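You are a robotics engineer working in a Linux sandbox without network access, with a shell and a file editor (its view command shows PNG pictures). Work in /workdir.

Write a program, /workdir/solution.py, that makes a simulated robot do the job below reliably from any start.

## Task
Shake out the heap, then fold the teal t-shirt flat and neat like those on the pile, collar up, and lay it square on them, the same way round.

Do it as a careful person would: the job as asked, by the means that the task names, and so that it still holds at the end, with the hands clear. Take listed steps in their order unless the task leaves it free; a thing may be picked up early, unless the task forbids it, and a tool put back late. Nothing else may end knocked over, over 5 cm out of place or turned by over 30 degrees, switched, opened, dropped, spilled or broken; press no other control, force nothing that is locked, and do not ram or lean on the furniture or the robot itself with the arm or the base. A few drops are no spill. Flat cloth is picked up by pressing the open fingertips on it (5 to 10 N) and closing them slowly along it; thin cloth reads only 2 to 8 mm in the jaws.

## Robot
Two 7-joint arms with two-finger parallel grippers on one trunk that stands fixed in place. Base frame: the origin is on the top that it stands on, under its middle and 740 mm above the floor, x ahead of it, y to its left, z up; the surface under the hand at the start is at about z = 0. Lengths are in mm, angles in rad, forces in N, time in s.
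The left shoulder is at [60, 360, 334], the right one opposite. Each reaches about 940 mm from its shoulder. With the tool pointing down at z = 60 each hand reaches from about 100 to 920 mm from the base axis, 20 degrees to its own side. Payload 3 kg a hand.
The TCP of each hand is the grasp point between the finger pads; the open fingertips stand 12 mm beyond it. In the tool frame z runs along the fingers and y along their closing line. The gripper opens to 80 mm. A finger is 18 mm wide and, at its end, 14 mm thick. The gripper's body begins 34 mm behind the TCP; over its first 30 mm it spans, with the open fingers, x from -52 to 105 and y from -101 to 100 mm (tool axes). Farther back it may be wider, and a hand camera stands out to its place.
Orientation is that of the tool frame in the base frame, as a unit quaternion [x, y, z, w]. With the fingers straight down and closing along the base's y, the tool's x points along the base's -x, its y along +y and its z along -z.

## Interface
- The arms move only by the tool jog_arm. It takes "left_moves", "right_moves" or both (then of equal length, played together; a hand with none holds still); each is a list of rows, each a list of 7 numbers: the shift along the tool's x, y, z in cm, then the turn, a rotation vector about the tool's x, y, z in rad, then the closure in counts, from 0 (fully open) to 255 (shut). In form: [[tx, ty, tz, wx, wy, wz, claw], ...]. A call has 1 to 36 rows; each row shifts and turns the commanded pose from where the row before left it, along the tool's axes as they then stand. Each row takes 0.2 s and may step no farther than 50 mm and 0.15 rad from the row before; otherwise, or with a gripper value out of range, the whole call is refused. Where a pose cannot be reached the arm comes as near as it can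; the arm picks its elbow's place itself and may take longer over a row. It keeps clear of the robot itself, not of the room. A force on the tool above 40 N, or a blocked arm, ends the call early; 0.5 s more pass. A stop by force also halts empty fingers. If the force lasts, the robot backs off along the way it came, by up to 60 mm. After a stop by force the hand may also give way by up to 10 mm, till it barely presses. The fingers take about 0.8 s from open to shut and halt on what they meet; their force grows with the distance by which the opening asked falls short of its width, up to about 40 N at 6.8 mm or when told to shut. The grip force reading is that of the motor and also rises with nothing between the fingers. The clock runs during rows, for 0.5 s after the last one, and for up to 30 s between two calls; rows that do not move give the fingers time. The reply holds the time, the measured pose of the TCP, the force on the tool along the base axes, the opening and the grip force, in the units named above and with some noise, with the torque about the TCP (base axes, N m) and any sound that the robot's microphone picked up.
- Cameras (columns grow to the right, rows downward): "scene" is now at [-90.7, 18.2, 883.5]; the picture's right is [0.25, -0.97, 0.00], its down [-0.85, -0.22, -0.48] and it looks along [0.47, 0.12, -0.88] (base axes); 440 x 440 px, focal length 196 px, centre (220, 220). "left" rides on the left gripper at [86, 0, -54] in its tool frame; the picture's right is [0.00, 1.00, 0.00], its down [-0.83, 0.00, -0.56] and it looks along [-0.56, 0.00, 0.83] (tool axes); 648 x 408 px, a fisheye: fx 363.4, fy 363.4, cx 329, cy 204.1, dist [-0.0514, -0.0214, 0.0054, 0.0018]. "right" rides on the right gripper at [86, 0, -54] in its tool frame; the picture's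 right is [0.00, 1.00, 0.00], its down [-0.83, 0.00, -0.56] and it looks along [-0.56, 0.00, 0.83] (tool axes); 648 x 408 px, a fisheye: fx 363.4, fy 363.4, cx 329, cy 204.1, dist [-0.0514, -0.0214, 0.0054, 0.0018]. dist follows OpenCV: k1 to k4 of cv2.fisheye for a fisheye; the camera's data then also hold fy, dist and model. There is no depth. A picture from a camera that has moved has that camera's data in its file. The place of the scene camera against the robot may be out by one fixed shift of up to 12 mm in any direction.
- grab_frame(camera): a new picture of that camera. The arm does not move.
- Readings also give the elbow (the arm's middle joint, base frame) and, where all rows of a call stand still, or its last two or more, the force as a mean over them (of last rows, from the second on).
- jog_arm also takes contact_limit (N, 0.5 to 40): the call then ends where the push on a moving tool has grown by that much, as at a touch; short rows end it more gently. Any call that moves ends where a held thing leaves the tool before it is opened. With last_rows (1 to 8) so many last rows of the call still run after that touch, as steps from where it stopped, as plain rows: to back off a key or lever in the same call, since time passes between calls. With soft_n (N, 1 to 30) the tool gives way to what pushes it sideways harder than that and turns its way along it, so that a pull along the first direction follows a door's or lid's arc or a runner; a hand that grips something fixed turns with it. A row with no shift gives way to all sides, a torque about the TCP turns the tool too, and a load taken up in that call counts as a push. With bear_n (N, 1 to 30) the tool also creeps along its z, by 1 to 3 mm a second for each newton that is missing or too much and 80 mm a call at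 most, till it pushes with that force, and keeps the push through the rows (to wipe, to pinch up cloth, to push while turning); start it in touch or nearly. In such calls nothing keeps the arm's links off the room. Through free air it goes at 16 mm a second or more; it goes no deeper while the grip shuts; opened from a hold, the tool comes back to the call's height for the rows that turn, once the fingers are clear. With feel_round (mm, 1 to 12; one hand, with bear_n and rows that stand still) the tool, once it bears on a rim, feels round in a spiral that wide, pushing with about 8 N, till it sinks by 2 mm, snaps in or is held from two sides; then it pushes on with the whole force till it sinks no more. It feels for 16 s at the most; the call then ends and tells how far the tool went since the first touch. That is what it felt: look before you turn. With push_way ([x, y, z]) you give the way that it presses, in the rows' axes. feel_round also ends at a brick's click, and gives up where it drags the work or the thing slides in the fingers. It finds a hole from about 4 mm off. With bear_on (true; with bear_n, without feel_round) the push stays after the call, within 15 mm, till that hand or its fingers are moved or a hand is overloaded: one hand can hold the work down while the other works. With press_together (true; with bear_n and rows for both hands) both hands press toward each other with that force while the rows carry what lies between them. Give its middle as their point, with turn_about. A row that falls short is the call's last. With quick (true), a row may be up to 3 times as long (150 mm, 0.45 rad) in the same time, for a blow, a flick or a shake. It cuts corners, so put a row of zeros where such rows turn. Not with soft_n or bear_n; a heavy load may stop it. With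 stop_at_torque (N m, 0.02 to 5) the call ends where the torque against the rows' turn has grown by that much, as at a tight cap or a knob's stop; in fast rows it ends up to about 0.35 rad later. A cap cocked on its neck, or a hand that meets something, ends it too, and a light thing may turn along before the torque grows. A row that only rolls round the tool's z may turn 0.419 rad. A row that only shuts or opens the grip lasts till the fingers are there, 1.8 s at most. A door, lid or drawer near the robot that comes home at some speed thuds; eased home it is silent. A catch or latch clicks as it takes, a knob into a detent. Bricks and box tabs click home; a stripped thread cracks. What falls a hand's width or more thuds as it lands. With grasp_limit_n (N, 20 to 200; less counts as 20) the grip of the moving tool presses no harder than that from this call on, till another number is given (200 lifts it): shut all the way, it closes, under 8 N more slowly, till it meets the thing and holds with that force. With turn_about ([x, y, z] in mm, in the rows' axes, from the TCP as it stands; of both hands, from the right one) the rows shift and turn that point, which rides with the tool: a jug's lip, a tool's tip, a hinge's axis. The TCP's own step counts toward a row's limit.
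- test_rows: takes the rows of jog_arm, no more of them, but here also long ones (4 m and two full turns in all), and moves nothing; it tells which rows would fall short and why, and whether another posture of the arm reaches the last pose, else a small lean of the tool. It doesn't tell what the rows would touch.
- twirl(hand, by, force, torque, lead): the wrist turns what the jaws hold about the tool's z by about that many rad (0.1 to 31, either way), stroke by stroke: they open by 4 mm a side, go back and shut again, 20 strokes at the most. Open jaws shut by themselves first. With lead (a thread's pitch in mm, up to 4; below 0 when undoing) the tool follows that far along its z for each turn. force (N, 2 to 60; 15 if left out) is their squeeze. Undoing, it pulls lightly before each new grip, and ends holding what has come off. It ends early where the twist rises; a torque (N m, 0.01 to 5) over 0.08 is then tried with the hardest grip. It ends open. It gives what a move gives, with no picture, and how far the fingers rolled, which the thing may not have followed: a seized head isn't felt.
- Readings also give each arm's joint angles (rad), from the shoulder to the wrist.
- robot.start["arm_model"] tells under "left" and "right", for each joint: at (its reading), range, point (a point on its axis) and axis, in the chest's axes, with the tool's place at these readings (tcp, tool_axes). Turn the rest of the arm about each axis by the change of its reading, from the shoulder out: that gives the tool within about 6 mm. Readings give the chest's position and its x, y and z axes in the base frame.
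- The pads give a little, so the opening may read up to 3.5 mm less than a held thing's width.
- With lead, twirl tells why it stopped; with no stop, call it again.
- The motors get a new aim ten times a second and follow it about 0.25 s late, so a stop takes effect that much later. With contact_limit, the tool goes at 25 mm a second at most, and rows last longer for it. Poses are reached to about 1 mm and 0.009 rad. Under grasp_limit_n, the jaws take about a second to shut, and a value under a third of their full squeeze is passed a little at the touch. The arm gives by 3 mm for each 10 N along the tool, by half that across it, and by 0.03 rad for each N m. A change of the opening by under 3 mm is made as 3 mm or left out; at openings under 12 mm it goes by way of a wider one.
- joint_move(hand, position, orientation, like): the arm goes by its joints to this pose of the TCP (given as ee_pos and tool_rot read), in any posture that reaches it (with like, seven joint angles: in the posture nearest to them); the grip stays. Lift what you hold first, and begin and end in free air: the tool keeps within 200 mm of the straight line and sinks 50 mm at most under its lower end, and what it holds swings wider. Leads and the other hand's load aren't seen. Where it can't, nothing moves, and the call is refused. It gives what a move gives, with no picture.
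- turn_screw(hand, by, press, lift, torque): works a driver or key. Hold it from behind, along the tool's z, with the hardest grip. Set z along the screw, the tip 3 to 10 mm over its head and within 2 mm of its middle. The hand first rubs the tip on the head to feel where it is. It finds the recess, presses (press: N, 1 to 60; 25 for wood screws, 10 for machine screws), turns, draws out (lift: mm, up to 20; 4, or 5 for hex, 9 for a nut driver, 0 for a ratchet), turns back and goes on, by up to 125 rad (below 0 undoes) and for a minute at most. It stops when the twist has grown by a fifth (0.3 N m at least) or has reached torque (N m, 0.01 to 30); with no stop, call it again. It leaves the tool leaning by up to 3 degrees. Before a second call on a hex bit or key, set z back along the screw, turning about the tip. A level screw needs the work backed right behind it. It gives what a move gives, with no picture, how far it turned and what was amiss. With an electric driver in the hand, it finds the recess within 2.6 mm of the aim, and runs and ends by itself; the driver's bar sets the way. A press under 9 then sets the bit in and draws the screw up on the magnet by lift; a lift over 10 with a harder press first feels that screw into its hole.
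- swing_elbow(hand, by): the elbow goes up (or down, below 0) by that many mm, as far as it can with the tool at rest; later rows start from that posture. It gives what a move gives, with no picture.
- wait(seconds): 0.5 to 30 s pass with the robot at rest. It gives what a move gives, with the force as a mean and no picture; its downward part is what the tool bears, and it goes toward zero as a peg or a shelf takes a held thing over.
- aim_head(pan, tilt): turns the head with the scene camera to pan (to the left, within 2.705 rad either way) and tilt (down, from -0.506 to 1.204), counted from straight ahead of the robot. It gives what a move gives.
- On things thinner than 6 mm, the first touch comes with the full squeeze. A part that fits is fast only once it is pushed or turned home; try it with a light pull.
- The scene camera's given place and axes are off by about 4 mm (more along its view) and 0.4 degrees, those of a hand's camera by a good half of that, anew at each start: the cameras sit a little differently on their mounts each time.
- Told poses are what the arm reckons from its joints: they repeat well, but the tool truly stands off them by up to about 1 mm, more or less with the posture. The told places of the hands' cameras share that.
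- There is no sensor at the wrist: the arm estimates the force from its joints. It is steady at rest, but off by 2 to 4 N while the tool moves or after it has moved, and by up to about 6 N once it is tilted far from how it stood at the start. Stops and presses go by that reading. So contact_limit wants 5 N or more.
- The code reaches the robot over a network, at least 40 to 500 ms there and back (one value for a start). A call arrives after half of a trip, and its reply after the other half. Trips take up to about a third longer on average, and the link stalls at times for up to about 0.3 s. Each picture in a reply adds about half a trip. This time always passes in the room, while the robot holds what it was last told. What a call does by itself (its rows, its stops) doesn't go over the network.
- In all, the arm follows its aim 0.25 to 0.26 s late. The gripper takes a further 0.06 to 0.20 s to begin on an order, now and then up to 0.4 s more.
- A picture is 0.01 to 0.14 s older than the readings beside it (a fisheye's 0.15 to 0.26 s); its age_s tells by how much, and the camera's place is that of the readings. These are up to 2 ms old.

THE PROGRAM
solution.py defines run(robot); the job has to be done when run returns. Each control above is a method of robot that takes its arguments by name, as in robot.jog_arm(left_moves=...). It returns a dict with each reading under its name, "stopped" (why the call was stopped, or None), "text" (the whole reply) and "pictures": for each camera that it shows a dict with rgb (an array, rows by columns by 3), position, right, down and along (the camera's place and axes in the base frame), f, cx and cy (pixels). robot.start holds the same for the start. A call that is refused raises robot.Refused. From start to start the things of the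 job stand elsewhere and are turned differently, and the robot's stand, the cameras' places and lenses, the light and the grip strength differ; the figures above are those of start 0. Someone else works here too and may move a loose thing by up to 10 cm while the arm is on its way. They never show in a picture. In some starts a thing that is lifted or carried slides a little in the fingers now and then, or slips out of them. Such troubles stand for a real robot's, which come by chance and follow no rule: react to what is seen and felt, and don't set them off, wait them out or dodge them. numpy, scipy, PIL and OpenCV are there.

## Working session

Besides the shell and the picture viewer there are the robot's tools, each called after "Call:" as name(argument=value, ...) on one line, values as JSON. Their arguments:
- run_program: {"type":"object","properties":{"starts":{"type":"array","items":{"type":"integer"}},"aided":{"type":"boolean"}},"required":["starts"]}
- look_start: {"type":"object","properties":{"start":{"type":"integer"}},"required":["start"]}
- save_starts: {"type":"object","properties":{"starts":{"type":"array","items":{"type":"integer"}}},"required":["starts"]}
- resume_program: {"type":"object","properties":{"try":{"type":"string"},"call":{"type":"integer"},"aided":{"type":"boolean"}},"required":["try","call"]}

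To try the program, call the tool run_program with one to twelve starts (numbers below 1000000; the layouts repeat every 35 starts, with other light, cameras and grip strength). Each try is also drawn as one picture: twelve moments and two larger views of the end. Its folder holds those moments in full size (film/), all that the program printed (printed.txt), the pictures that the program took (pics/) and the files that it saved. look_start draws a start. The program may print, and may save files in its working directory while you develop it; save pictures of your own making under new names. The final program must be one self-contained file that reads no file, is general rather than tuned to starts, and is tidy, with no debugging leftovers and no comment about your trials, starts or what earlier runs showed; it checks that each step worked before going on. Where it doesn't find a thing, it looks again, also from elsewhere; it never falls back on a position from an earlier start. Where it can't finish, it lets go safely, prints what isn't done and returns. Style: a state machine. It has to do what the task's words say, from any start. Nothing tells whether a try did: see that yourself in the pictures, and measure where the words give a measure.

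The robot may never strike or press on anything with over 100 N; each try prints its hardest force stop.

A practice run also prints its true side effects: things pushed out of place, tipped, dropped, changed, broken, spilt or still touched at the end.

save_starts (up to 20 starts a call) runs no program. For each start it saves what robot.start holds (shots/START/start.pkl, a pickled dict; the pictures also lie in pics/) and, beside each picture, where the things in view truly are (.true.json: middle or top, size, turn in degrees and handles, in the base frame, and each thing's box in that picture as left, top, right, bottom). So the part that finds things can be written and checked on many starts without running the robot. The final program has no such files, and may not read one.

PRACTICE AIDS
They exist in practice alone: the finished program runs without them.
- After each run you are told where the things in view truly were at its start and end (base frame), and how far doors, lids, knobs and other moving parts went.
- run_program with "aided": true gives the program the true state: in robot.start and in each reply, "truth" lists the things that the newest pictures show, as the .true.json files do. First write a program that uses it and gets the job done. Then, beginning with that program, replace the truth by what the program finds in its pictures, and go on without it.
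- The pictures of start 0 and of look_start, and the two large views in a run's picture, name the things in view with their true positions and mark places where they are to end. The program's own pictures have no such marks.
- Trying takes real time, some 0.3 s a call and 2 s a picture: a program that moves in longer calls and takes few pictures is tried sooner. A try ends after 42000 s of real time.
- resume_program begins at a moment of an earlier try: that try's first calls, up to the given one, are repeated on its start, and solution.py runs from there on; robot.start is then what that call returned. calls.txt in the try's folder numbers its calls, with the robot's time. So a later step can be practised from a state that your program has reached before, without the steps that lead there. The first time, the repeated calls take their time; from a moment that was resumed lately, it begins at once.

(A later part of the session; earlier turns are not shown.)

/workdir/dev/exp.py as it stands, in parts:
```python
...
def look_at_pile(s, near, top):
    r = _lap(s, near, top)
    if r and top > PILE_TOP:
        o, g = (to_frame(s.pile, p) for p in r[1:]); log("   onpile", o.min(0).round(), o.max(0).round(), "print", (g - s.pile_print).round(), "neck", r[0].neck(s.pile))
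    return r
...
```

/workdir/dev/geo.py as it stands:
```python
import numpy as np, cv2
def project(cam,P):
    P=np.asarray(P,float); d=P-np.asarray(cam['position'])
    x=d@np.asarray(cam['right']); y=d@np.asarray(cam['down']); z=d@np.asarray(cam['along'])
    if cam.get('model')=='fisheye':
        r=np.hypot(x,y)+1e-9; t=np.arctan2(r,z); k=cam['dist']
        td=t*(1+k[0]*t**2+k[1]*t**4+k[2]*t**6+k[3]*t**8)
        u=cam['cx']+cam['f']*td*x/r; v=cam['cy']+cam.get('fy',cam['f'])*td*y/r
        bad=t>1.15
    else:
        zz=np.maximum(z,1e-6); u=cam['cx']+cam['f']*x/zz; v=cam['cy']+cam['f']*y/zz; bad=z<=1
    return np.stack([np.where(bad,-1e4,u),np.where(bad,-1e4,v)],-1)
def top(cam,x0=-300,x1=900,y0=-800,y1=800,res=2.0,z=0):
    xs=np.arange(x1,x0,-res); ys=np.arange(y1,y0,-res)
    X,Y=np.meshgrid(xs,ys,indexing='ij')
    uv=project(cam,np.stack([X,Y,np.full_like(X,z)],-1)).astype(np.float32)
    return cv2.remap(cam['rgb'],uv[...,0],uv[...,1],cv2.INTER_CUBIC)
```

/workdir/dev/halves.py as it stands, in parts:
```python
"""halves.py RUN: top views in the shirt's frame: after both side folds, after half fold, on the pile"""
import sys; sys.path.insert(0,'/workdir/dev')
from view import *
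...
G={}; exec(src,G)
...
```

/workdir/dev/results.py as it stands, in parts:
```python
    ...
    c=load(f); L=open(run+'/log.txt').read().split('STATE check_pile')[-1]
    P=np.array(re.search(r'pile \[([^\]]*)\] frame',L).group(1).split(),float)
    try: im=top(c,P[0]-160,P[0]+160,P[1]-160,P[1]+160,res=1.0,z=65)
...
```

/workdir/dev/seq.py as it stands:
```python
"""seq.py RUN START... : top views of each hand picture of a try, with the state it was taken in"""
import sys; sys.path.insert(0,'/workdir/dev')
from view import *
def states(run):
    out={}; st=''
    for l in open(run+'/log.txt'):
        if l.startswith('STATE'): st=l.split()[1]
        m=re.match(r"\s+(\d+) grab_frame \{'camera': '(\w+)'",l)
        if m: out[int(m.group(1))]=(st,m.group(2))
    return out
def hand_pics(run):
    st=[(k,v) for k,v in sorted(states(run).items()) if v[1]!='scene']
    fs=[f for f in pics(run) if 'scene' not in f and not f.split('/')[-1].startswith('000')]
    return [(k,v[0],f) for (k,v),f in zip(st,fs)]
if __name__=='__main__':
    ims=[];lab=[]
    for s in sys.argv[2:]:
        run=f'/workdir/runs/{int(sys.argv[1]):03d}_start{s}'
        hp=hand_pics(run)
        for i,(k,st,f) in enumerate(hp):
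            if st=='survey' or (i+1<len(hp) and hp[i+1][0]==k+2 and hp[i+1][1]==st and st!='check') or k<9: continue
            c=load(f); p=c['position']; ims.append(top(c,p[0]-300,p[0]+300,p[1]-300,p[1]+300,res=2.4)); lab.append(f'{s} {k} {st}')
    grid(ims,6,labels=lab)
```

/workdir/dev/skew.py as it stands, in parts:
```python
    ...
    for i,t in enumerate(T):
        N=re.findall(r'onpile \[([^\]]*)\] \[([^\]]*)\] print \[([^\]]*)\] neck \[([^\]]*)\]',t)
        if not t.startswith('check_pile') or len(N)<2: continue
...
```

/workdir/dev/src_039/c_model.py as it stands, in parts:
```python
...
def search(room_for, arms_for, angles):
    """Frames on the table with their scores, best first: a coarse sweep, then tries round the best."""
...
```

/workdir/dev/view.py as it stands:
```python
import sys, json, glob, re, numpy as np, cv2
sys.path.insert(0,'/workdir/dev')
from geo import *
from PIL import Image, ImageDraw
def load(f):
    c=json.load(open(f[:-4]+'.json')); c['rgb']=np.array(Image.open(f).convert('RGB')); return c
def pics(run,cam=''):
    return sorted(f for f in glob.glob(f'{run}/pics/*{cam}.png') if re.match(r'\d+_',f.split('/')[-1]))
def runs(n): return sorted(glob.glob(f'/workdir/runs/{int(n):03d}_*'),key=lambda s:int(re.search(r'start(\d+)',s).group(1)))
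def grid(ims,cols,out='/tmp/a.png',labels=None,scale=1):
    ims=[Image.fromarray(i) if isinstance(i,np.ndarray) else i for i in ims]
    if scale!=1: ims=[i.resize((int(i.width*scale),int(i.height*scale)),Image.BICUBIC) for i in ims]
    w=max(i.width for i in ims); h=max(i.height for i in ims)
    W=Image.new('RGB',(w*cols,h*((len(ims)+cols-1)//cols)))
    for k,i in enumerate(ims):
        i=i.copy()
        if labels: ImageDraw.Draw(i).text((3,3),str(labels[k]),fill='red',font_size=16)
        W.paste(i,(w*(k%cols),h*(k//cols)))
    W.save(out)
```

Call:
run_program(starts=[432,433,434,435,436,437,438,439,440,441,442,443])

```text
start 432: the program ran to its end; ended at 703 s after 225 calls; force stops 0; side effects: none; picture: runs/039_start432/film.png
truly, at the start (base frame, mm): teal t-shirt middle [419.0, 102.0, 32.0], its own corners (two of the hem, then the upper outer ends) [[498.0, 103.0, 1.0], [425.0, 98.0, 1.0], [373.0, 202.0, 1.0], [471.0, 23.0, 1.0]], the middle of its top edge [336.0, 128.0, 5.0], 21% lying open; folded teal t-shirt middle [418.0, 462.0, 40.0], turned 113.0 degrees; folded teal t-shirt middle [410.0, 455.0, 19.0], turned 111.0 degrees; shirt board middle [426.0, 461.0, 5.0], turned 112.0 degrees
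truly, at the end (base frame, mm): teal t-shirt middle [432.0, 470.0, 66.0], its own corners (two of the hem, then the upper outer ends) [[374.0, 387.0, 61.0], [341.0, 494.0, 58.0], [422.0, 444.0, 72.0], [395.0, 475.0, 71.0]], the middle of its top edge [324.0, 430.0, 52.0], 27% lying open; folded teal t-shirt middle [418.0, 455.0, 40.0], turned 117.0 degrees; folded teal t-shirt middle [411.0, 451.0, 19.0], turned 114.0 degrees; shirt board middle [426.0, 454.0, 5.0], turned 116.0 degrees

start 433: the program ran to its end; ended at 450 s after 149 calls; force stops 1, the hardest at 51 N; side effects: none; picture: runs/039_start433/film.png
truly, at the start (base frame, mm): teal t-shirt middle [316.0, 87.0, 32.0], its own corners (two of the hem, then the upper outer ends) [[390.0, 59.0, 1.0], [320.0, 81.0, 1.0], [310.0, 197.0, 1.0], [335.0, -6.0, 1.0]], the middle of its top edge [248.0, 141.0, 5.0], 21% lying open; folded teal t-shirt middle [370.0, 406.0, 40.0], turned 94.0 degrees; folded teal t-shirt middle [358.0, 399.0, 19.0], turned 91.0 degrees; shirt board middle [377.0, 401.0, 5.0], turned 93.0 degrees
truly, at the end (base frame, mm): teal t-shirt middle [400.0, 403.0, 66.0], its own corners (two of the hem, then the upper outer ends) [[314.0, 345.0, 53.0], [328.0, 437.0, 63.0], [364.0, 373.0, 69.0], [358.0, 437.0, 73.0]], the middle of its top edge [279.0, 394.0, 53.0], 27% lying open; folded teal t-shirt middle [376.0, 404.0, 40.0], turned 96.0 degrees; folded teal t-shirt middle [364.0, 396.0, 19.0], turned 93.0 degrees; shirt board middle [383.0, 399.0, 5.0], turned 94.0 degrees

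start 434: the program ran to its end; ended at 614 s after 192 calls; force stops 0; side effects: none; picture: runs/039_start434/film.png
truly, at the start (base frame, mm): teal t-shirt middle [539.0, 118.0, 32.0], its own corners (two of the hem, then the upper outer ends) [[613.0, 90.0, 1.0], [543.0, 112.0, 1.0], [533.0, 228.0, 1.0], [557.0, 25.0, 1.0]], the middle of its top edge [471.0, 172.0, 5.0], 20% lying open; folded teal t-shirt middle [527.0, 481.0, 40.0], turned 90.0 degrees; folded teal t-shirt middle [517.0, 478.0, 19.0], turned 88.0 degrees; shirt board middle [534.0, 476.0, 5.0], turned 89.0 degrees
truly, at the end (base frame, mm): teal t-shirt middle [548.0, 475.0, 66.0], its own corners (two of the hem, then the upper outer ends) [[459.0, 443.0, 64.0], [483.0, 520.0, 57.0], [508.0, 446.0, 72.0], [523.0, 513.0, 71.0]], the middle of its top edge [429.0, 468.0, 52.0], 27% lying open; folded teal t-shirt middle [529.0, 474.0, 40.0], turned 91.0 degrees; folded teal t-shirt middle [519.0, 470.0, 19.0], turned 89.0 degrees; shirt board middle [536.0, 469.0, 5.0], turned 90.0 degrees

start 435: the program ran to its end; ended at 483 s after 168 calls; force stops 0; side effects: none; picture: runs/039_start435/film.png
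truly, at the start (base frame, mm): teal t-shirt middle [405.0, 55.0, 32.0], its own corners (two of the hem, then the upper outer ends) [[476.0, 91.0, 1.0], [413.0, 55.0, 1.0], [320.0, 126.0, 1.0], [486.0, 7.0, 1.0]], the middle of its top edge [319.0, 42.0, 5.0], 20% lying open; folded teal t-shirt middle [428.0, 483.0, 40.0], turned 101.0 degrees; folded teal t-shirt middle [417.0, 471.0, 19.0], turned 99.0 degrees; shirt board middle [436.0, 479.0, 5.0], turned 100.0 degrees
truly, at the end (base frame, mm): teal t-shirt middle [441.0, 485.0, 65.0], its own corners (two of the hem, then the upper outer ends) [[360.0, 424.0, 52.0], [358.0, 509.0, 58.0], [411.0, 443.0, 69.0], [398.0, 518.0, 66.0]], the middle of its top edge [327.0, 455.0, 52.0], 27% lying open; folded teal t-shirt middle [430.0, 482.0, 40.0], turned 104.0 degrees; folded teal t-shirt middle [420.0, 469.0, 19.0], turned 101.0 degrees; shirt board middle [438.0, 478.0, 5.0], turned 103.0 degrees

start 436: the program ran to its end; ended at 417 s after 126 calls; force stops 0; side effects: none; picture: runs/039_start436/film.png
truly, at the start (base frame, mm): teal t-shirt middle [454.0, -10.0, 32.0], its own corners (two of the hem, then the upper outer ends) [[533.0, -20.0, 1.0], [460.0, -14.0, 1.0], [424.0, 97.0, 1.0], [494.0, -95.0, 1.0]], the middle of its top edge [376.0, 28.0, 5.0], 21% lying open; folded teal t-shirt middle [501.0, 433.0, 40.0], turned 86.0 degrees; folded teal t-shirt middle [491.0, 433.0, 19.0], turned 84.0 degrees; shirt board middle [508.0, 427.0, 5.0], turned 85.0 degrees
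truly, at the end (base frame, mm): teal t-shirt middle [515.0, 431.0, 68.0], its own corners (two of the hem, then the upper outer ends) [[439.0, 410.0, 59.0], [416.0, 483.0, 60.0], [460.0, 428.0, 69.0], [491.0, 463.0, 82.0]], the middle of its top edge [407.0, 432.0, 52.0], 26% lying open; folded teal t-shirt middle [502.0, 430.0, 40.0], turned 88.0 degrees; folded teal t-shirt middle [492.0, 429.0, 19.0], turned 85.0 degrees; shirt board middle [509.0, 425.0, 5.0], turned 87.0 degrees

start 437: the program ran to its end; ended at 357 s after 125 calls; force stops 0; side effects: none; picture: runs/039_start437/film.png
truly, at the start (base frame, mm): teal t-shirt middle [504.0, 124.0, 32.0], its own corners (two of the hem, then the upper outer ends) [[582.0, 140.0, 1.0], [511.0, 122.0, 1.0], [442.0, 215.0, 1.0], [569.0, 56.0, 1.0]], the middle of its top edge [418.0, 135.0, 5.0], 21% lying open; folded teal t-shirt middle [547.0, 508.0, 40.0], turned 94.0 degrees; folded teal t-shirt middle [535.0, 501.0, 19.0], turned 91.0 degrees; shirt board middle [554.0, 503.0, 5.0], turned 92.0 degrees
truly, at the end (base frame, mm): teal t-shirt middle [559.0, 505.0, 64.0], its own corners (two of the hem, then the upper outer ends) [[460.0, 459.0, 52.0], [493.0, 547.0, 63.0], [544.0, 495.0, 59.0], [489.0, 514.0, 59.0]], the middle of its top edge [443.0, 497.0, 52.0], 28% lying open; folded teal t-shirt middle [549.0, 505.0, 40.0], turned 95.0 degrees; folded teal t-shirt middle [537.0, 498.0, 19.0], turned 92.0 degrees; shirt board middle [557.0, 501.0, 5.0], turned 93.0 degrees

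start 438: the program ran to its end; ended at 1711 s after 546 calls; force stops 1, the hardest at 47 N; side effects: none; picture: runs/039_start438/film.png
truly, at the start (base frame, mm): teal t-shirt middle [404.0, -36.0, 32.0], its own corners (two of the hem, then the upper outer ends) [[476.0, -2.0, 1.0], [411.0, -37.0, 1.0], [321.0, 38.0, 1.0], [483.0, -87.0, 1.0]], the middle of its top edge [317.0, -46.0, 5.0], 21% lying open; folded teal t-shirt middle [435.0, 348.0, 40.0], turned 96.0 degrees; folded teal t-shirt middle [424.0, 339.0, 19.0], turned 94.0 degrees; shirt board middle [443.0, 344.0, 5.0], turned 95.0 degrees
truly, at the end (base frame, mm): teal t-shirt middle [463.0, 351.0, 65.0], its own corners (two of the hem, then the upper outer ends) [[368.0, 303.0, 55.0], [368.0, 371.0, 57.0], [435.0, 326.0, 72.0], [421.0, 384.0, 59.0]], the middle of its top edge [357.0, 319.0, 52.0], 26% lying open; folded teal t-shirt middle [443.0, 350.0, 40.0], turned 98.0 degrees; folded teal t-shirt middle [431.0, 340.0, 19.0], turned 95.0 degrees; shirt board middle [450.0, 346.0, 5.0], turned 96.0 degrees

start 439: the program ran to its end; ended at 403 s after 126 calls; force stops 0; side effects: none; picture: runs/039_start439/film.png
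truly, at the start (base frame, mm): teal t-shirt middle [377.0, 191.0, 32.0], its own corners (two of the hem, then the upper outer ends) [[455.0, 175.0, 1.0], [382.0, 185.0, 1.0], [354.0, 299.0, 1.0], [411.0, 102.0, 1.0]], the middle of its top edge [301.0, 234.0, 5.0], 20% lying open; folded teal t-shirt middle [474.0, 510.0, 40.0], turned 93.0 degrees; folded teal t-shirt middle [463.0, 505.0, 19.0], turned 90.0 degrees; shirt board middle [481.0, 506.0, 5.0], turned 92.0 degrees
truly, at the end (base frame, mm): teal t-shirt middle [497.0, 510.0, 66.0], its own corners (two of the hem, then the upper outer ends) [[416.0, 456.0, 66.0], [427.0, 541.0, 55.0], [464.0, 493.0, 70.0], [465.0, 540.0, 69.0]], the middle of its top edge [383.0, 490.0, 53.0], 27% lying open; folded teal t-shirt middle [473.0, 508.0, 40.0], turned 94.0 degrees; folded teal t-shirt middle [461.0, 501.0, 19.0], turned 92.0 degrees; shirt board middle [480.0, 504.0, 5.0], turned 93.0 degrees

start 440: the program ran to its end; ended at 1207 s after 427 calls; force stops 0; side effects: none; picture: runs/039_start440/film.png
truly, at the start (base frame, mm): teal t-shirt middle [499.0, -177.0, 32.0], its own corners (two of the hem, then the upper outer ends) [[571.0, -144.0, 1.0], [506.0, -178.0, 1.0], [417.0, -103.0, 1.0], [578.0, -228.0, 1.0]], the middle of its top edge [412.0, -186.0, 5.0], 21% lying open; folded teal t-shirt middle [545.0, 165.0, 40.0], turned 94.0 degrees; folded teal t-shirt middle [533.0, 158.0, 19.0], turned 91.0 degrees; shirt board middle [552.0, 161.0, 5.0], turned 93.0 degrees
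truly, at the end (base frame, mm): teal t-shirt middle [570.0, 169.0, 65.0], its own corners (two of the hem, then the upper outer ends) [[470.0, 129.0, 54.0], [500.0, 193.0, 72.0], [529.0, 150.0, 76.0], [544.0, 188.0, 59.0]], the middle of its top edge [461.0, 145.0, 52.0], 27% lying open

start 441: the program ran to its end; ended at 398 s after 134 calls; force stops 0; side effects: none; picture: runs/039_start441/film.png
truly, at the start (base frame, mm): teal t-shirt middle [294.0, 10.0, 32.0], its own corners (two of the hem, then the upper outer ends) [[358.0, -37.0, 1.0], [297.0, 3.0, 1.0], [319.0, 118.0, 1.0], [288.0, -84.0, 1.0]], the middle of its top edge [244.0, 81.0, 5.0], 21% lying open; folded teal t-shirt middle [555.0, 192.0, 40.0], turned 53.0 degrees; folded teal t-shirt middle [539.0, 192.0, 19.0], turned 51.0 degrees; shirt board middle [557.0, 184.0, 5.0], turned 52.0 degrees
truly, at the end (base frame, mm): teal t-shirt middle [572.0, 179.0, 66.0], its own corners (two of the hem, then the upper outer ends) [[491.0, 199.0, 52.0], [536.0, 268.0, 62.0], [544.0, 189.0, 68.0], [547.0, 220.0, 57.0]], the middle of its top edge [473.0, 236.0, 52.0], 27% lying open

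start 442: the program ran to its end; ended at 356 s after 129 calls; force stops 0; side effects: none; picture: runs/039_start442/film.png
truly, at the start (base frame, mm): teal t-shirt middle [379.0, 192.0, 32.0], its own corners (two of the hem, then the upper outer ends) [[458.0, 186.0, 1.0], [385.0, 188.0, 1.0], [343.0, 297.0, 1.0], [422.0, 108.0, 1.0]], the middle of its top edge [299.0, 226.0, 5.0], 21% lying open; folded teal t-shirt middle [415.0, 493.0, 40.0], turned 95.0 degrees; folded teal t-shirt middle [403.0, 485.0, 19.0], turned 93.0 degrees; shirt board middle [423.0, 489.0, 5.0], turned 94.0 degrees
truly, at the end (base frame, mm): teal t-shirt middle [447.0, 494.0, 67.0], its own corners (two of the hem, then the upper outer ends) [[354.0, 474.0, 58.0], [356.0, 520.0, 59.0], [414.0, 475.0, 76.0], [411.0, 529.0, 64.0]], the middle of its top edge [340.0, 475.0, 52.0], 25% lying open; folded teal t-shirt middle [418.0, 491.0, 40.0], turned 96.0 degrees; folded teal t-shirt middle [406.0, 482.0, 19.0], turned 94.0 degrees; shirt board middle [425.0, 487.0, 5.0], turned 95.0 degrees

start 443: the program ran to its end; ended at 358 s after 125 calls; force stops 0; side effects: none; picture: runs/039_start443/film.png
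truly, at the start (base frame, mm): teal t-shirt middle [363.0, 94.0, 32.0], its own corners (two of the hem, then the upper outer ends) [[441.0, 109.0, 1.0], [370.0, 92.0, 1.0], [302.0, 186.0, 1.0], [427.0, 25.0, 1.0]], the middle of its top edge [277.0, 106.0, 5.0], 21% lying open; folded teal t-shirt middle [475.0, 467.0, 40.0], turned 104.0 degrees; folded teal t-shirt middle [465.0, 454.0, 19.0], turned 102.0 degrees; shirt board middle [483.0, 464.0, 5.0], turned 103.0 degrees
truly, at the end (base frame, mm): teal t-shirt middle [495.0, 464.0, 65.0], its own corners (two of the hem, then the upper outer ends) [[414.0, 388.0, 55.0], [398.0, 475.0, 59.0], [448.0, 453.0, 70.0], [440.0, 478.0, 59.0]], the middle of its top edge [385.0, 438.0, 53.0], 27% lying open; folded teal t-shirt middle [474.0, 461.0, 40.0], turned 105.0 degrees; folded teal t-shirt middle [464.0, 449.0, 19.0], turned 103.0 degrees; shirt board middle [482.0, 458.0, 5.0], turned 104.0 degrees
```

```bash
cd /workdir; python3 dev/judge.py 039; cat runs/039_*/printed.txt
```

```text
432 calls 225 t 703.1 lays 1 
    along [-111.  121.] across [-95. 104.] print [ 3. 12.] neck [-95.  16.] [-95.  24.] own neck [-99.  -1.]
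433 calls 149 t 450.2 lays 1 
    along [-112.  126.] across [-99.  91.] print [5. 0.] neck [-94.  -8.] [-94.  -1.] own neck [-99.  -2.]
434 calls 192 t 613.8 lays 1 
    along [-112.  123.] across [-95.  96.] print [ 2. -5.] neck [-95.  -9.] [-95.  -2.] own neck [-99.  -2.]
435 calls 168 t 483.4 lays 1 
    along [-121.  116.] across [-95.  97.] print [-6.  2.] neck [-107.    3.] [-106.    5.] own neck [-99.  -1.]
436 calls 126 t 416.8 lays 1 
    along [-115.  117.] across [-94.  97.] print [-1. -5.] neck [-99. -16.] [-97.  -4.] own neck [-99.  -1.]
437 calls 125 t 357.4 lays 1 
    along [-119.  119.] across [-107.   97.] print [-3. -5.] neck [-100.  -10.] [-101.   -2.] own neck [-100.   -2.]
438 calls 546 t 1710.8 lays 2 
    along [-110.  124.] across [-96. 107.] print [15.  1.] neck [-77.   0.] [-75.   6.] own neck [-99.  -2.]
    along [-109.  125.] across [-102.   90.] print [10. -1.] neck [-85. -27.] [-85. -15.] own neck [-99.  -2.]
439 calls 126 t 403.2 lays 1 
    along [-110.  125.] across [-99.  97.] print [ 9. -4.] neck [-88. -23.] [-88. -15.] own neck [-99.  -2.]
440 calls 426 t 1206.5 lays 3 
    along [-110.  128.] across [-100.   95.] print [18.  2.] neck [-72. -26.] [-72. -17.] own neck [-100.   -3.]
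    along [-109.  123.] across [-98.  94.] print [14. -3.] neck [-80. -28.] [-79. -18.] own neck [-100.   -2.]
    along [-110.  126.] across [-98. 103.] print [14. -6.] neck [-83. -22.] [-83. -12.] own neck [-100.   -2.]
441 calls 134 t 398.0 lays 1 
    along [-111.  124.] across [-97.  96.] print [  5. -12.] neck [-92. -20.] [-91. -13.] own neck [-99.  -1.]
442 calls 129 t 356.5 lays 1 
    along [-110.  129.] across [-94.  92.] print [12. -8.] neck [-81. -17.] [-82.  -8.] own neck [-99.  -2.]
443 calls 125 t 357.8 lays 1 
    along [-110.  124.] across [-104.   92.] print [ 5. -5.] neck [-92.  -8.] [-91.  -2.] own neck [-99.  -1.]
```

View /tmp/a.png

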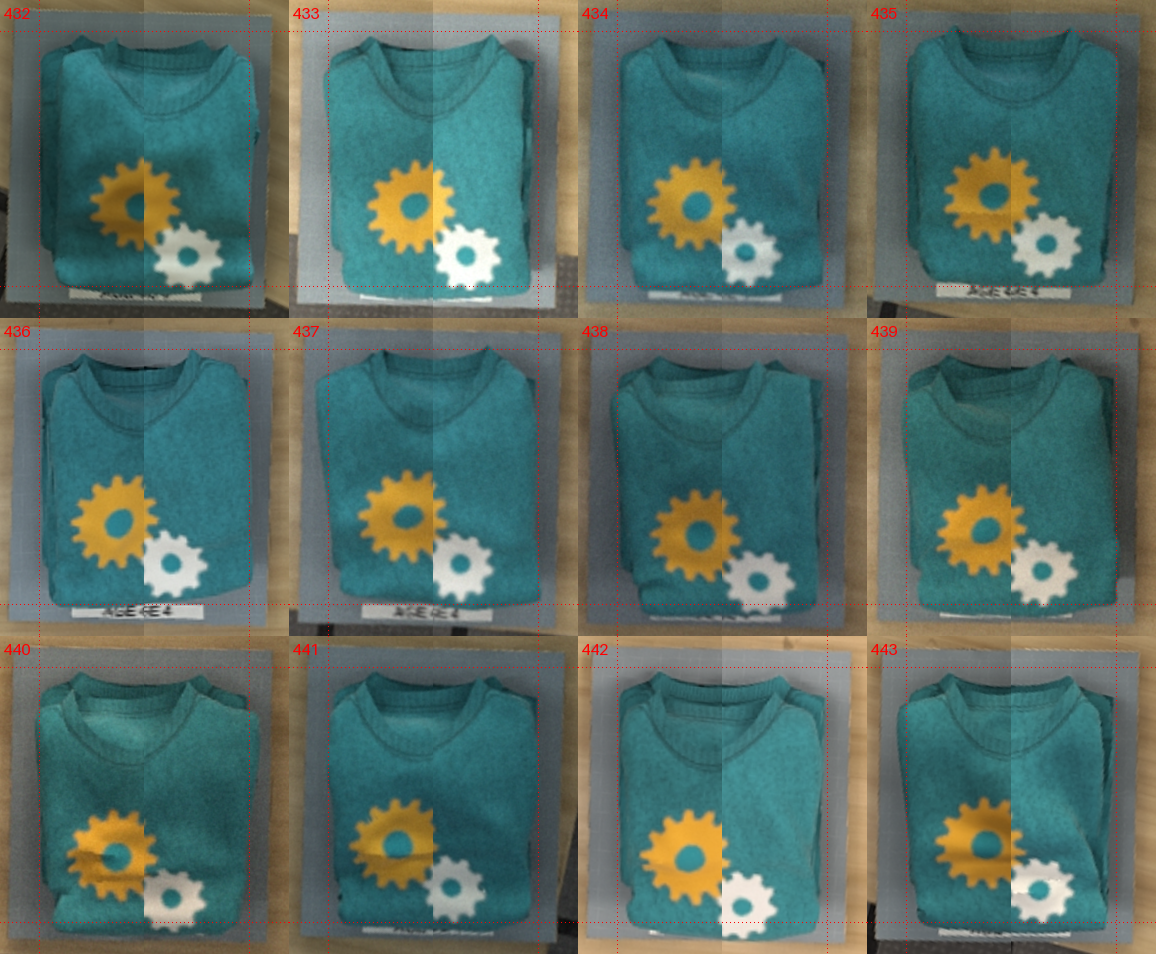

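```bash
cd /workdir && ls runs | cut -c1-3 | uniq -c | tail -8; for r in $(ls -d runs/036_* | head -3); do grep -A14 "STATE check_pile" $r/log.txt | cut -c1-330 | grep -v jog | head -14; done; cat shots/0/pics/*scene*.true.json | head -c 2500
```

```text
      1 032
      1 033
     12 034
      1 035
     12 036
     12 037
     12 038
     12 039
STATE check_pile call 147 t 421.9 real 3743
   149 aim_head {'pan': 0.0, 'tilt': 0.95}
   150 grab_frame {'camera': 'scene'}
   truepile [409.0, 268.0] 73.0
   152 grab_frame {'camera': 'left'} {'corners': [[531.0, 321.0, 64.0], [339.0, 380.0, 58.0], [296.0, 218.0, 56.0], [480.0, 159.0, 70.0]], 'top_z': 92.0, 'own_corners': [[328.0, 228.0, 55.0], [360.0, 329.0, 57.0], [372.0, 236.0, 71.0], [417.0, 311.0, 65.0]], 'neck': [313.0, 305.0, 52.0]}
   truepile [409.0, 268.0] 73.0
   onpile [-114. -101.] [116.  94.] print [-5.  6.] neck [-102.    6.]
   154 grab_frame {'camera': 'left'} {'corners': [[531.0, 321.0, 64.0], [339.0, 380.0, 58.0], [296.0, 218.0, 56.0], [480.0, 159.0, 70.0]], 'top_z': 92.0, 'own_corners': [[328.0, 228.0, 55.0], [360.0, 329.0, 57.0], [372.0, 236.0, 71.0], [417.0, 311.0, 65.0]], 'neck': [313.0, 305.0, 52.0]}
   truepile [409.0, 268.0] 73.0
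   onpile [-113. -100.] [119.  98.] print [-3. 17.] neck [-100.   15.]
   fault None
STATE check_pile call 115 t 360.8 real 3224
   117 aim_head {'pan': 0.0, 'tilt': 0.95}
   118 grab_frame {'camera': 'scene'}
   120 joint_move {'hand': 'right', 'position': [338.9, -540.3, 379.5], 'like': [-0.573888448555247, 0.0, 0.0, 2.6, -0.1, 0.3, -0.273888448555247], 'orientation': [0.14943813247359922, 0.9887710779360424, 0.0, -0.0]}
   121 grab_frame {'camera': 'left'} {'corners': [[643.0, 21.0, 61.0], [770.0, 147.0, 70.0], [629.0, 278.0, 62.0], [503.0, 147.0, 61.0]], 'top_z': 89.0, 'own_corners': [[538.0, 173.0, 53.0], [626.0, 229.0, 60.0], [604.0, 182.0, 74.0], [649.0, 180.0, 70.0]], 'neck': [558.0, 217.0, 52.0]}
   truepile [631.0, 152.0] 46.0
   onpile [-111.  -99.] [117.  99.] print [ -2. -11.] neck [-103.   -5.]
   123 grab_frame {'camera': 'left'} {'corners': [[643.0, 21.0, 61.0], [770.0, 147.0, 70.0], [629.0, 278.0, 62.0], [503.0, 147.0, 61.0]], 'top_z': 89.0, 'own_corners': [[538.0, 173.0, 53.0], [626.0, 229.0, 60.0], [604.0, 182.0, 74.0], [649.0, 180.0, 70.0]], 'neck': [558.0, 217.0, 52.0]}
   truepile [631.0, 152.0] 46.0
   onpile [-112.  -97.] [116.  98.] print [-2. -4.] neck [-99.  -6.]
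   fault None
{"time_s": 0.0, "things": [{"name": "teal t-shirt", "centre": [414.0, 112.0, 32.0], "corners": [[525.0, 94.0, 4.0], [333.0, 210.0, 8.0], [306.0, 124.0, 2.0], [512.0, 39.0, 4.0]], "top_z": 111.0, "own_corners": [[488.0, 140.0, 1.0], [422.0, 111.0, 1.0], [337.0, 191.0, 1.0], [489.0, 55.0, 1.0]], "lies_open": 0.21, "neck": [327.0, 108.0, 5.0], "box": [206, 195, 246, 232]}, {"name": "folded teal t-shirt", "centre": [520.0, 489.0, 40.0], "size": [189.0, 229.0, 21.0], "yaw": 100.0, "tilt": 0, "foot_top_z": [30.0, 51.0], "box": [146, 163, 185, 195]}, {"name": "folded teal t-shirt", "centre": [509.0, 477.0, 19.0], "size": [189.0, 229.0, 21.0], "yaw": 98.0, "tilt": 0, "foot_top_z": [7.0, 31.0], "box": [148, 168, 187, 199]}, {"name": "shirt board", "centre": [528.0, 486.0, 5.0], "size": [240.0, 300.0, 9.0], "yaw": 99.0, "tilt": 0, "foot_top_z": [0.0, 9.0], "box": [141, 160, 195, 206]}]}
```

```bash
cd /workdir && cat > dev/truthfit.py <<'EOF'
import sys; sys.path.insert(0,'/workdir/dev')
from halves import *
np.set_printoptions(precision=0,suppress=True,linewidth=220)
tf=G['to_frame']; R=[]
for n in sys.argv[1:]:
  for run in runs(n):
    for t in open(run+'/log.txt',errors='ignore').read().split('STATE ')[1:]:
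        if not t.startswith('check_pile'): continue
        N=re.findall(r'onpile \[([^\]]*)\] \[([^\]]*)\] print \[([^\]]*)\] neck \[([^\]]*)\]',t)
        T=re.findall(r"(\{'corners'.*\})",t); P=re.findall(r"truepile \[([^\]]*)\] ([-\d.]+)",t)
        if len(N)<2 or not T or not P: continue
        N=np.array([' '.join(x).split() for x in N[:2]],float); T=eval(T[0]); P=np.r_[eval(P[0][0]),np.radians(float(P[0][1])-90)]
        mine=np.array(re.search(r'pile \[([^\]]*)\] frame',t).group(1).split(),float)
        c=tf(P,np.array(T['corners'])[:,:2]); c=c[np.lexsort((c[:,1],c[:,0]>0))]
        r=np.r_[c.ravel(),tf(P,T['neck'][:2]),T['top_z'],tf(P,mine[:2]),1000*(mine[2]-P[2]),N[:,2].mean(),N[:,6].mean(),N[:,7].mean()]
        R.append(r); print(run.split('/')[-1][1:].replace('_start',' ').ljust(8),r[:8],'neck',r[8:10],'top',r[10],'my frame',r[11:14],'my fold, neck',r[14:])
R=np.array(R); print(np.median(R,0)); print(R.mean(0)); print(R.std(0))
EOF
python3 dev/truthfit.py 034 036 037
```

```text
36 71    [-89. -93. -89.  89. 100. -86. 103.  93.] neck [-98.  -4.] top 89.0 my frame [ 1. -1.  8.] my fold, neck [ 116. -101.   -6.]
36 72    [-75. -88. -90.  75. 108. -81. 108.  85.] neck [-88.  -3.] top 88.0 my frame [-1. -2. -8.] my fold, neck [119. -91.  -8.]
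36 72    [-78. -74. -90.  65. 109. -83. 110.  87.] neck [-79.   0.] top 91.0 my frame [-1. -2. -8.] my fold, neck [ 120. -104.   -4.]
36 73    [-74. -99. -87.  78. 115. -82. 103.  87.] neck [-90. -11.] top 87.0 my frame [-1. -4.  5.] my fold, neck [119. -88. -11.]
36 75    [-85. -92. -71.  98. 118. -81. 113.  85.] neck [-84.  -5.] top 89.0 my frame [ 4. -1. -2.] my fold, neck [122. -73. -10.]
36 76    [-80. -81. -84.  90. 114. -79. 108.  91.] neck [-92.   6.] top 89.0 my frame [ 3. -3. 12.] my fold, neck [126. -90.   3.]
36 77    [-94. -92. -88.  95.  97. -88. 108.  81.] neck [-99.  -3.] top 89.0 my frame [ 1. -0. -3.] my fold, neck [131. -98.  -6.]
36 78    [ -74. -104.  -83.   80.  112.  -82.  106.   83.] neck [-90.  -4.] top 87.0 my frame [ 2. -2.  5.] my fold, neck [124. -88. -10.]
36 79    [ -82. -107.  -96.   74.  109.  -80.  103.   89.] neck [-100.   -2.] top 93.0 my frame [ 1. -2.  5.] my fold, neck [116. -98.  -3.]
36 80    [-83. -87. -90.  84. 110. -77. 105.  82.] neck [-98.   7.] top 93.0 my frame [-2. -1.  2.] my fold, neck [125. -93.   4.]
36 100   [ -93.  -81. -100.   87.  100.  -83.  101.   86.] neck [-103.    7.] top 92.0 my frame [-2. -2. -3.] my fold, neck [ 118. -101.   10.]
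37 84    [-89. -86. -89.  80. 115. -80. 109.  81.] neck [-93.  -8.] top 84.0 my frame [ 3. -1.  5.] my fold, neck [124. -93. -12.]
37 85    [-88. -86. -80.  99.  99. -87. 101.  92.] neck [-95.  -1.] top 91.0 my frame [-3. -4. -7.] my fold, neck [114. -88.  -4.]
37 86    [-95. -91. -96.  96. 104. -85. 101.  84.] neck [-102.    8.] top 90.0 my frame [-3. -3. -0.] my fold, neck [ 118. -102.    4.]
37 91    [-105.  -77. -101.   82.  104.  -76.  103.   79.] neck [-100.    9.] top 92.0 my frame [ 1. -3. 19.] my fold, neck [ 118. -112.   13.]
37 106   [-92. -82. -93.  82. 109. -81. 103.  88.] neck [-104.   -3.] top 90.0 my frame [ 0. -4.  8.] my fold, neck [119. -96.  -8.]
37 118   [ -71. -103.  -75.  100.  113.  -76.  110.   88.] neck [-92.   7.] top 89.0 my frame [ 0.  1. -2.] my fold, neck [120. -89.   3.]
37 137   [ -66. -108.  -86.   83.  111.  -80.  106.   87.] neck [-96.   3.] top 89.0 my frame [ 2. -1.  3.] my fold, neck [121. -96.  -2.]
[-84. -89. -89.  84. 109. -81. 105.  87. -95.  -2.  89.   1.  -2.   3. 120. -94.  -4.]
[-84. -91. -88.  86. 108. -82. 106.  86. -95.   0.  90.   0.  -2.   2. 120. -94.  -3.]
[10. 10.  8.  9.  6.  3.  3.  4.  6.  6.  2.  2.  1.  7.  4.  8.  7.]
```

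View /workdir/runs/039_start438/film.png

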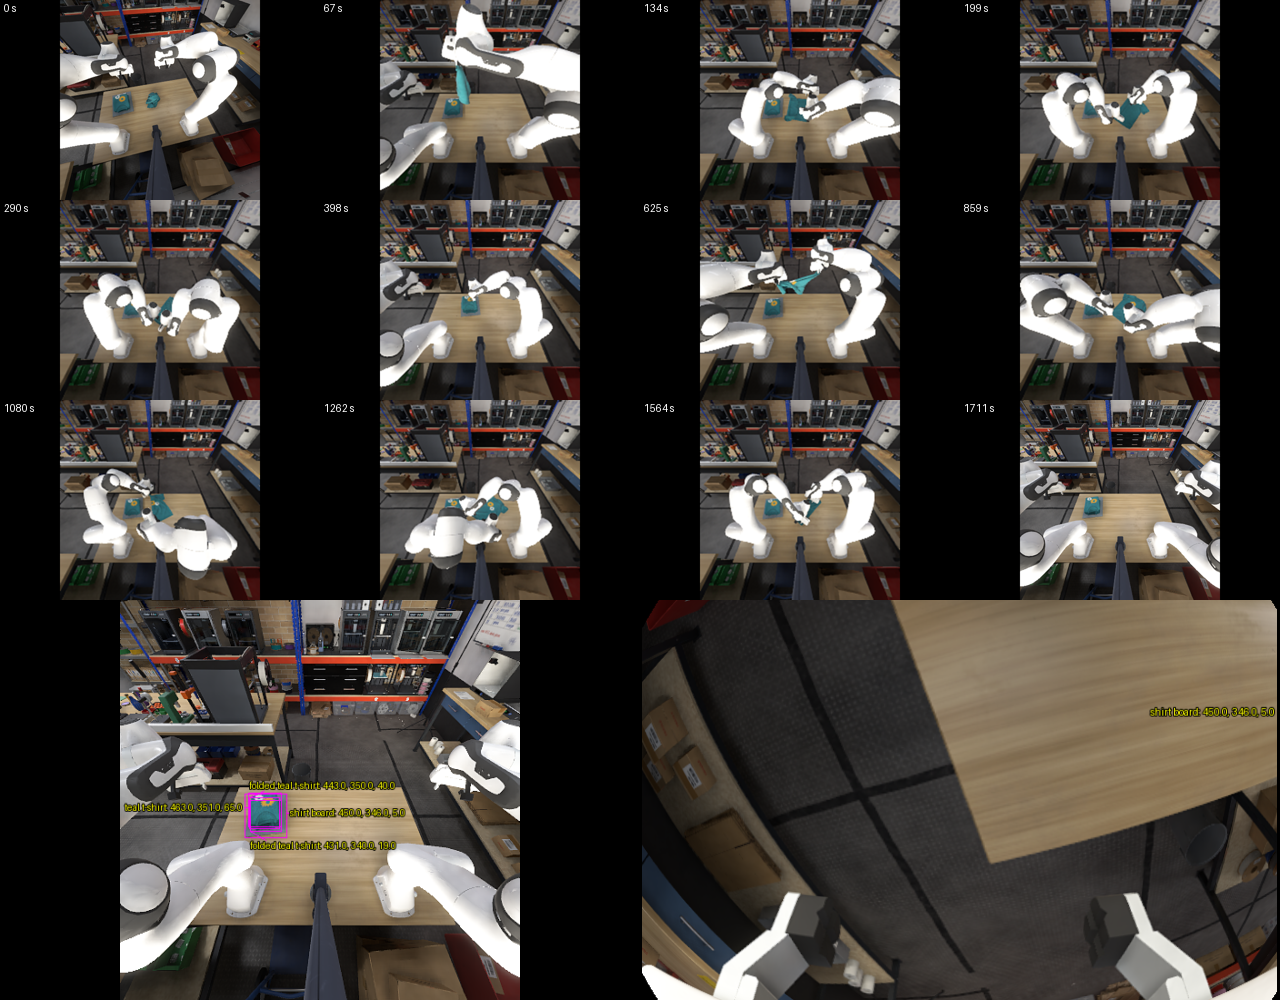

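Call:
look_start(start=11)

```text
time: 0.0
left_ee_pos: [625.0, 30.6, 351.9]
left_tool_rot: [0.0, 1.0, 0.0, 0.0]
left_force: [0.0, 0.0, 0.0]
left_torque: [0.0, 0.0, 0.0]
left_width: 80.0
left_grip_force: 0.0
left_joint angles: [0.457, 0.316, 0.084, 1.593, -0.028, 1.232, 0.545]
left_elbow: [215.1, 276.0, 609.0]
right_ee_pos: [447.9, -510.3, 296.7]
right_tool_rot: [-0.001, 1.0, 0.0, 0.001]
right_force: [0.0, 0.0, 0.0]
right_torque: [0.0, 0.0, 0.0]
right_width: 80.0
right_grip_force: 0.0
right_joint angles: [-0.382, -0.356, 0.012, 2.545, 0.005, 0.951, -0.375]
right_elbow: [30.0, -347.0, 659.1]
chest position: [-0.2, -0.1, 334.0]
chest axes: [[1.0, 0.0, 0.0], [0.0, 1.0, 0.0], [0.0, 0.0, 1.0]]
head pan, tilt: [-0.304, 1.166]
pictures: runs/040_start11/pics/000_scene.png, runs/040_start11/pics/000_right.png, runs/040_start11/pics/000_left.png
```

View /workdir/runs/040_start11/pics/000_scene.png

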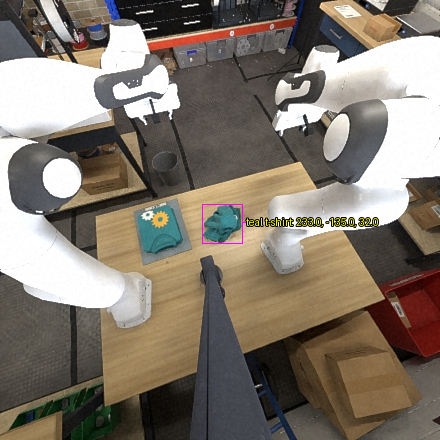

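```bash
cd /workdir && ls dev | tr '\n' ' '; ls -d runs/*start{11,46,81,116,151}; cat shots/11/pics/*scene*.true.json; echo; cat dev/mock.py | head -120
```

```text
aims.py armdata.py assesses.py base.py build.sh carries.py chosen.py close.py debug.py ed.py edges.py ends.py exp.py exp_022.py exp_batch.py exp_common.py fartips.py final.py firsts.py flaps.py folds.py geo.py halves.py hems.py jobs.py judge.py kin.py lays.py layview.py lg.sh mkexp.sh mock.py necks.py packs.py places.py presses.py regrips.pkl regrips.py regripview.py results.py resume.py seq.py skew.py sleeves.py sleevestat.py spreads.py spreadshow.py spreadview.py sq.py src_019 src_022 src_034 src_036 src_037 src_038 src_039 stages.py tauts.py tight.py tops.py tr.py truthfit.py turnovers.py view.py runs/008_start11
runs/019_start11
runs/021_start11
runs/040_start11
{"time_s": 0.0, "things": [{"name": "teal t-shirt", "centre": [233.0, -135.0, 32.0], "corners": [[325.0, -200.0, 4.0], [203.0, -11.0, 8.0], [141.0, -77.0, 2.0], [288.0, -243.0, 3.0]], "top_z": 111.0, "own_corners": [[312.0, -142.0, 1.0], [239.0, -139.0, 1.0], [198.0, -30.0, 1.0], [276.0, -219.0, 1.0]], "lies_open": 0.2, "neck": [153.0, -100.0, 5.0], "box": [202, 204, 242, 243]}]}
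"""Kinematic stand-in with synthetic pictures, to catch program errors before a real try."""
import sys, os, pickle, json, runpy, inspect, numpy as np, cv2
sys.path.insert(0,'/workdir/dev')
from kin import *
import geo
SG={'left':1,'right':1}
class Refused(Exception): pass
def W(F,pts):
    pts=np.array(pts,float); c,s=np.cos(F[2]),np.sin(F[2]); return F[:2]+pts@np.array([[c,s],[-s,c]])
def sym(h): return list(h)+[(a,-b) for a,b in h[::-1]]
HALF=[(0,156),(250,156),(250,195),(325,225),(385,150),(412,70),(432,50),(418,0)]
if os.environ.get("SHORT"): HALF=[(0,156),(250,156),(255,160),(325,162),(385,150),(412,70),(432,50),(418,0)]
FOLDED=[(0,84),(405,96),(412,70),(432,50),(418,0)]
class Mock:
    Refused=Refused
    def __init__(s,i):
        s.start=pickle.load(open(f'/workdir/shots/{i}/start.pkl','rb'))
        T=json.load(open(f'/workdir/shots/{i}/pics/000_scene.true.json'))['things']
        P=[t for t in T if t['name'].startswith('folded')]
        s.pile=np.array([*P[0]['centre'][:2],np.radians(P[0]['yaw']-90)]) if P else np.array([312,175,0.0])
        if os.path.exists(f'/workdir/ov/{i}.pkl'): s.start['pictures']['scene']=pickle.load(open(f'/workdir/ov/{i}.pkl','rb'))
        s.bg=geo.top(s.start['pictures']['scene'],-300,1100,-900,900,res=2)
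        f=s.bg.astype(float); m=cv2.dilate(((f[...,1]-f[...,0])>0.12*(f[...,1]+f[...,0])).astype(np.uint8),np.ones((15,15),np.uint8))
        c=T[0]['centre']; q=s.px(np.array(c[:2])); wood=np.median(s.bg[q[1]+70:q[1]+90,q[0]-20:q[0]+20].reshape(-1,3),0)
        k=np.zeros_like(m); cv2.circle(k,tuple(map(int,q)),95,1,-1); s.bg[(m>0)&(k>0)]=wood
        cv2.fillPoly(s.bg,[s.px(W(s.pile,sym([(-160,150),(165,150)])))],tuple(map(int,wood)))
        tip=np.array(T[0]['own_corners'][2][:2]); F=np.r_[c[:2],np.arctan2(*(tip-c[:2])[::-1])]
        s.shirt=W(F,[(130,0),(70,70),(0,85),(-100,40),(-90,-50),(0,-85),(70,-60)])
        s.p={h:np.array(s.start[h+'_ee_pos']) for h in ('left','right')}
        s.r={h:Rot.from_quat(s.start[h+'_tool_rot']) for h in s.p}
        s.q={h:np.array(s.start[h+'_joint angles']) for h in s.p}
        s.w={h:80. for h in s.p}; s.t=0; s.sides=[]; s.onpile=False
    def px(s,p): return np.stack([(900-p[...,1])/2,(1100-p[...,0])/2],-1).round().astype(np.int32)
    def reply(s):
        d=dict(s.start); d['time']=round(s.t,1); d['pictures']={}
        for h in s.p:
            d[h+'_ee_pos']=s.p[h].round(1).tolist(); d[h+'_tool_rot']=s.r[h].as_quat().tolist(); d[h+'_width']=round(s.w[h]); d[h+'_joint angles']=s.q[h].tolist(); d[h+'_force']=[0,0,7]
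        return d
    def jog_arm(s,left_moves=None,right_moves=None,quick=False,**kw):
        if 'contact_limit' in kw:
            h='left' if left_moves else 'right'; s.p[h]=s.p[h]-(0,0,5); return dict(s.reply(),stopped=f'stopped in row 3 ({h} hand): the force on the tool changed')
        if left_moves and right_moves: assert len(left_moves)==len(right_moves)
        for h,m in (('left',left_moves),('right',right_moves)):
            if not m: continue
            assert 1<=len(m)<=36; n=len(m); json.dumps(m); bad=0
            for row in m:
                k=3 if quick else 1
                assert np.linalg.norm(row[:3])<=5*k+1e-6 and np.linalg.norm(row[3:6])<=0.15*k+1e-6 and 0<=row[6]<=255,row
                s.p[h]=s.p[h]+s.r[h].apply(np.array(row[:3])*10); s.r[h]=s.r[h]*Rot.from_rotvec(row[3:6]); s.w[h]=max(3.,80*(1-row[6]/255))
                s.q[h],e,a=ik(h,s.p[h],s.r[h],s.q[h],it=12)
                if e>8 or a>0.05: bad=(s.p[h].round(),round(e),round(a,2),s.q[h].round(2))
            if bad: print('!!! SHORT',h,bad)
        pinching=any(m and m[-1][6]==255 and m[0][6]<255 for m in (left_moves,right_moves))
        for fr in inspect.stack():
            L=fr.frame.f_locals; fn=fr.function
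            if fn=='shake' and 'frames' in L: s.shirt=W(L['frames'][0],[(55,0),(110,60),(300,70),(400,10),(300,-60),(110,-70)])
            if fn=='spread' and 'frames' in L: s.shirt=W(L['frames'][0],sym([(0,156),(250,156),(260,215),(330,230),(345,50)]))
            if fn=='turn_over' and 'best' in L: s.F=L['frames'][L['best']]; s.shirt=W(s.F,sym(HALF)); s.sides=[]
            if fn=='fold_side' and 'sign' in L and pinching and L['sign'] not in s.sides:
                s.sides.append(L['sign']); a,b=(FOLDED if k in s.sides else HALF for k in (1,-1)); s.shirt=W(s.F,list(a)+[(x,-y) for x,y in b[::-1]])
            if fn=='fold_half' and pinching: s.shirt=W(s.F,sym([(206,90)]+FOLDED[1:]))
            if fn=='slide_board' and 'poses' in L and np.linalg.norm(s.p[L['hand']]-L['poses'][3][:3])<3: s.pile[:2]=L['goal'][:2]
            if fn=='carry' and pinching: s.shirt=None
        s.t+=0.2*n+0.8
        return s.reply()
    def grab_frame(s,camera):
        s.t+=0.3
        c=dict(s.start['pictures'][camera])
        if camera!='scene':
            R=s.r[camera]; c.update(position=s.p[camera]+R.apply([86,0,-54]),right=R.apply([0,1,0]),down=R.apply([-.83,0,-.558]),along=R.apply([-.558,0,.83]))
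        im=s.bg.copy(); eye=np.array(c['position']); up=lambda p,z: eye[:2]+(p-eye[:2])*eye[2]/(eye[2]-z)
        if s.shirt is not None: cv2.fillPoly(im,[s.px(up(s.shirt,5))],(45,115,120))
        z=40 if s.shirt is not None else 62
        cv2.fillPoly(im,[s.px(up(W(s.pile,sym([(-111,45),(-92,91),(108,91)])),z))],(45,115,120))
        cv2.circle(im,tuple(map(int,s.px(up(W(s.pile,[(50,-12)])[0],z+11)))),20,(220,160,50),-1)
        H,Wd=c['rgb'].shape[:2]; u,v=np.meshgrid((np.arange(Wd)-c['cx'])/c['f'],(np.arange(H)-c['cy'])/c.get('fy',c['f']))
        if camera!='scene':
            td=np.hypot(u,v)+1e-9; t=td.copy(); k=c['dist']
            for _ in range(8): t=td/(1+k[0]*t**2+k[1]*t**4+k[2]*t**6+k[3]*t**8)
            u,v=u/td*np.tan(t),v/td*np.tan(t)
        d=u[...,None]*np.array(c['right'])+v[...,None]*np.array(c['down'])+np.array(c['along'])
        P=eye+d*(eye[2]/np.maximum(-d[...,2:],1e-3))
        c['rgb']=cv2.remap(im,((900-P[...,1])/2).astype(np.float32),((1100-P[...,0])/2).astype(np.float32),cv2.INTER_LINEAR)
        return dict(stopped=None,pictures={camera:c})
    def test_rows(s,left_moves=None,right_moves=None):
        text=''
        for h,m in (('left',left_moves),('right',right_moves)):
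            if not m: continue
            assert 1<=len(m)<=36; json.dumps(m); p,r,q=s.p[h],s.r[h],s.q[h]; bad=None
            for row in m:
                d=r.apply(np.array(row[:3])*10)
                for k in range(3):
                    p=p+d/3; r=r*Rot.from_rotvec(np.array(row[3:6])/3); q,e,a=ik(h,p,r,q,it=12)
                    if e>8 or a>0.05: bad=(p.round(),round(e),round(a,2))
            if bad: text+=f'{h} hand would fall short {bad}; '
        return dict(stopped=None,text=text or 'every row is in reach')
    def aim_head(s,pan,tilt): s.t+=1; return s.reply()
    def joint_move(s,hand,position,orientation,like):
        s.p[hand]=np.array(position); s.r[hand]=Rot.from_quat(orientation); s.q[hand]=ik(hand,s.p[hand],s.r[hand],np.array(like)*SG[hand])[0]; s.t+=3; return s.reply()
    def swing_elbow(s,hand,by): return s.reply()
    def wait(s,seconds): s.t+=seconds; return s.reply()
if __name__=='__main__':
    for i in sys.argv[1:]:
        os.makedirs(f'/tmp/mock{i}',exist_ok=True); os.chdir(f'/tmp/mock{i}'); os.environ['START']=i; print(i,end=': ')
        runpy.run_path('/workdir/solution.py')['run'](Mock(int(i)%35))ls: cannot access 'runs/*start46': No such file or directory
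ls: cannot access 'runs/*start81': No such file or directory
ls: cannot access 'runs/*start116': No such file or directory
ls: cannot access 'runs/*start151': No such file or directory
```

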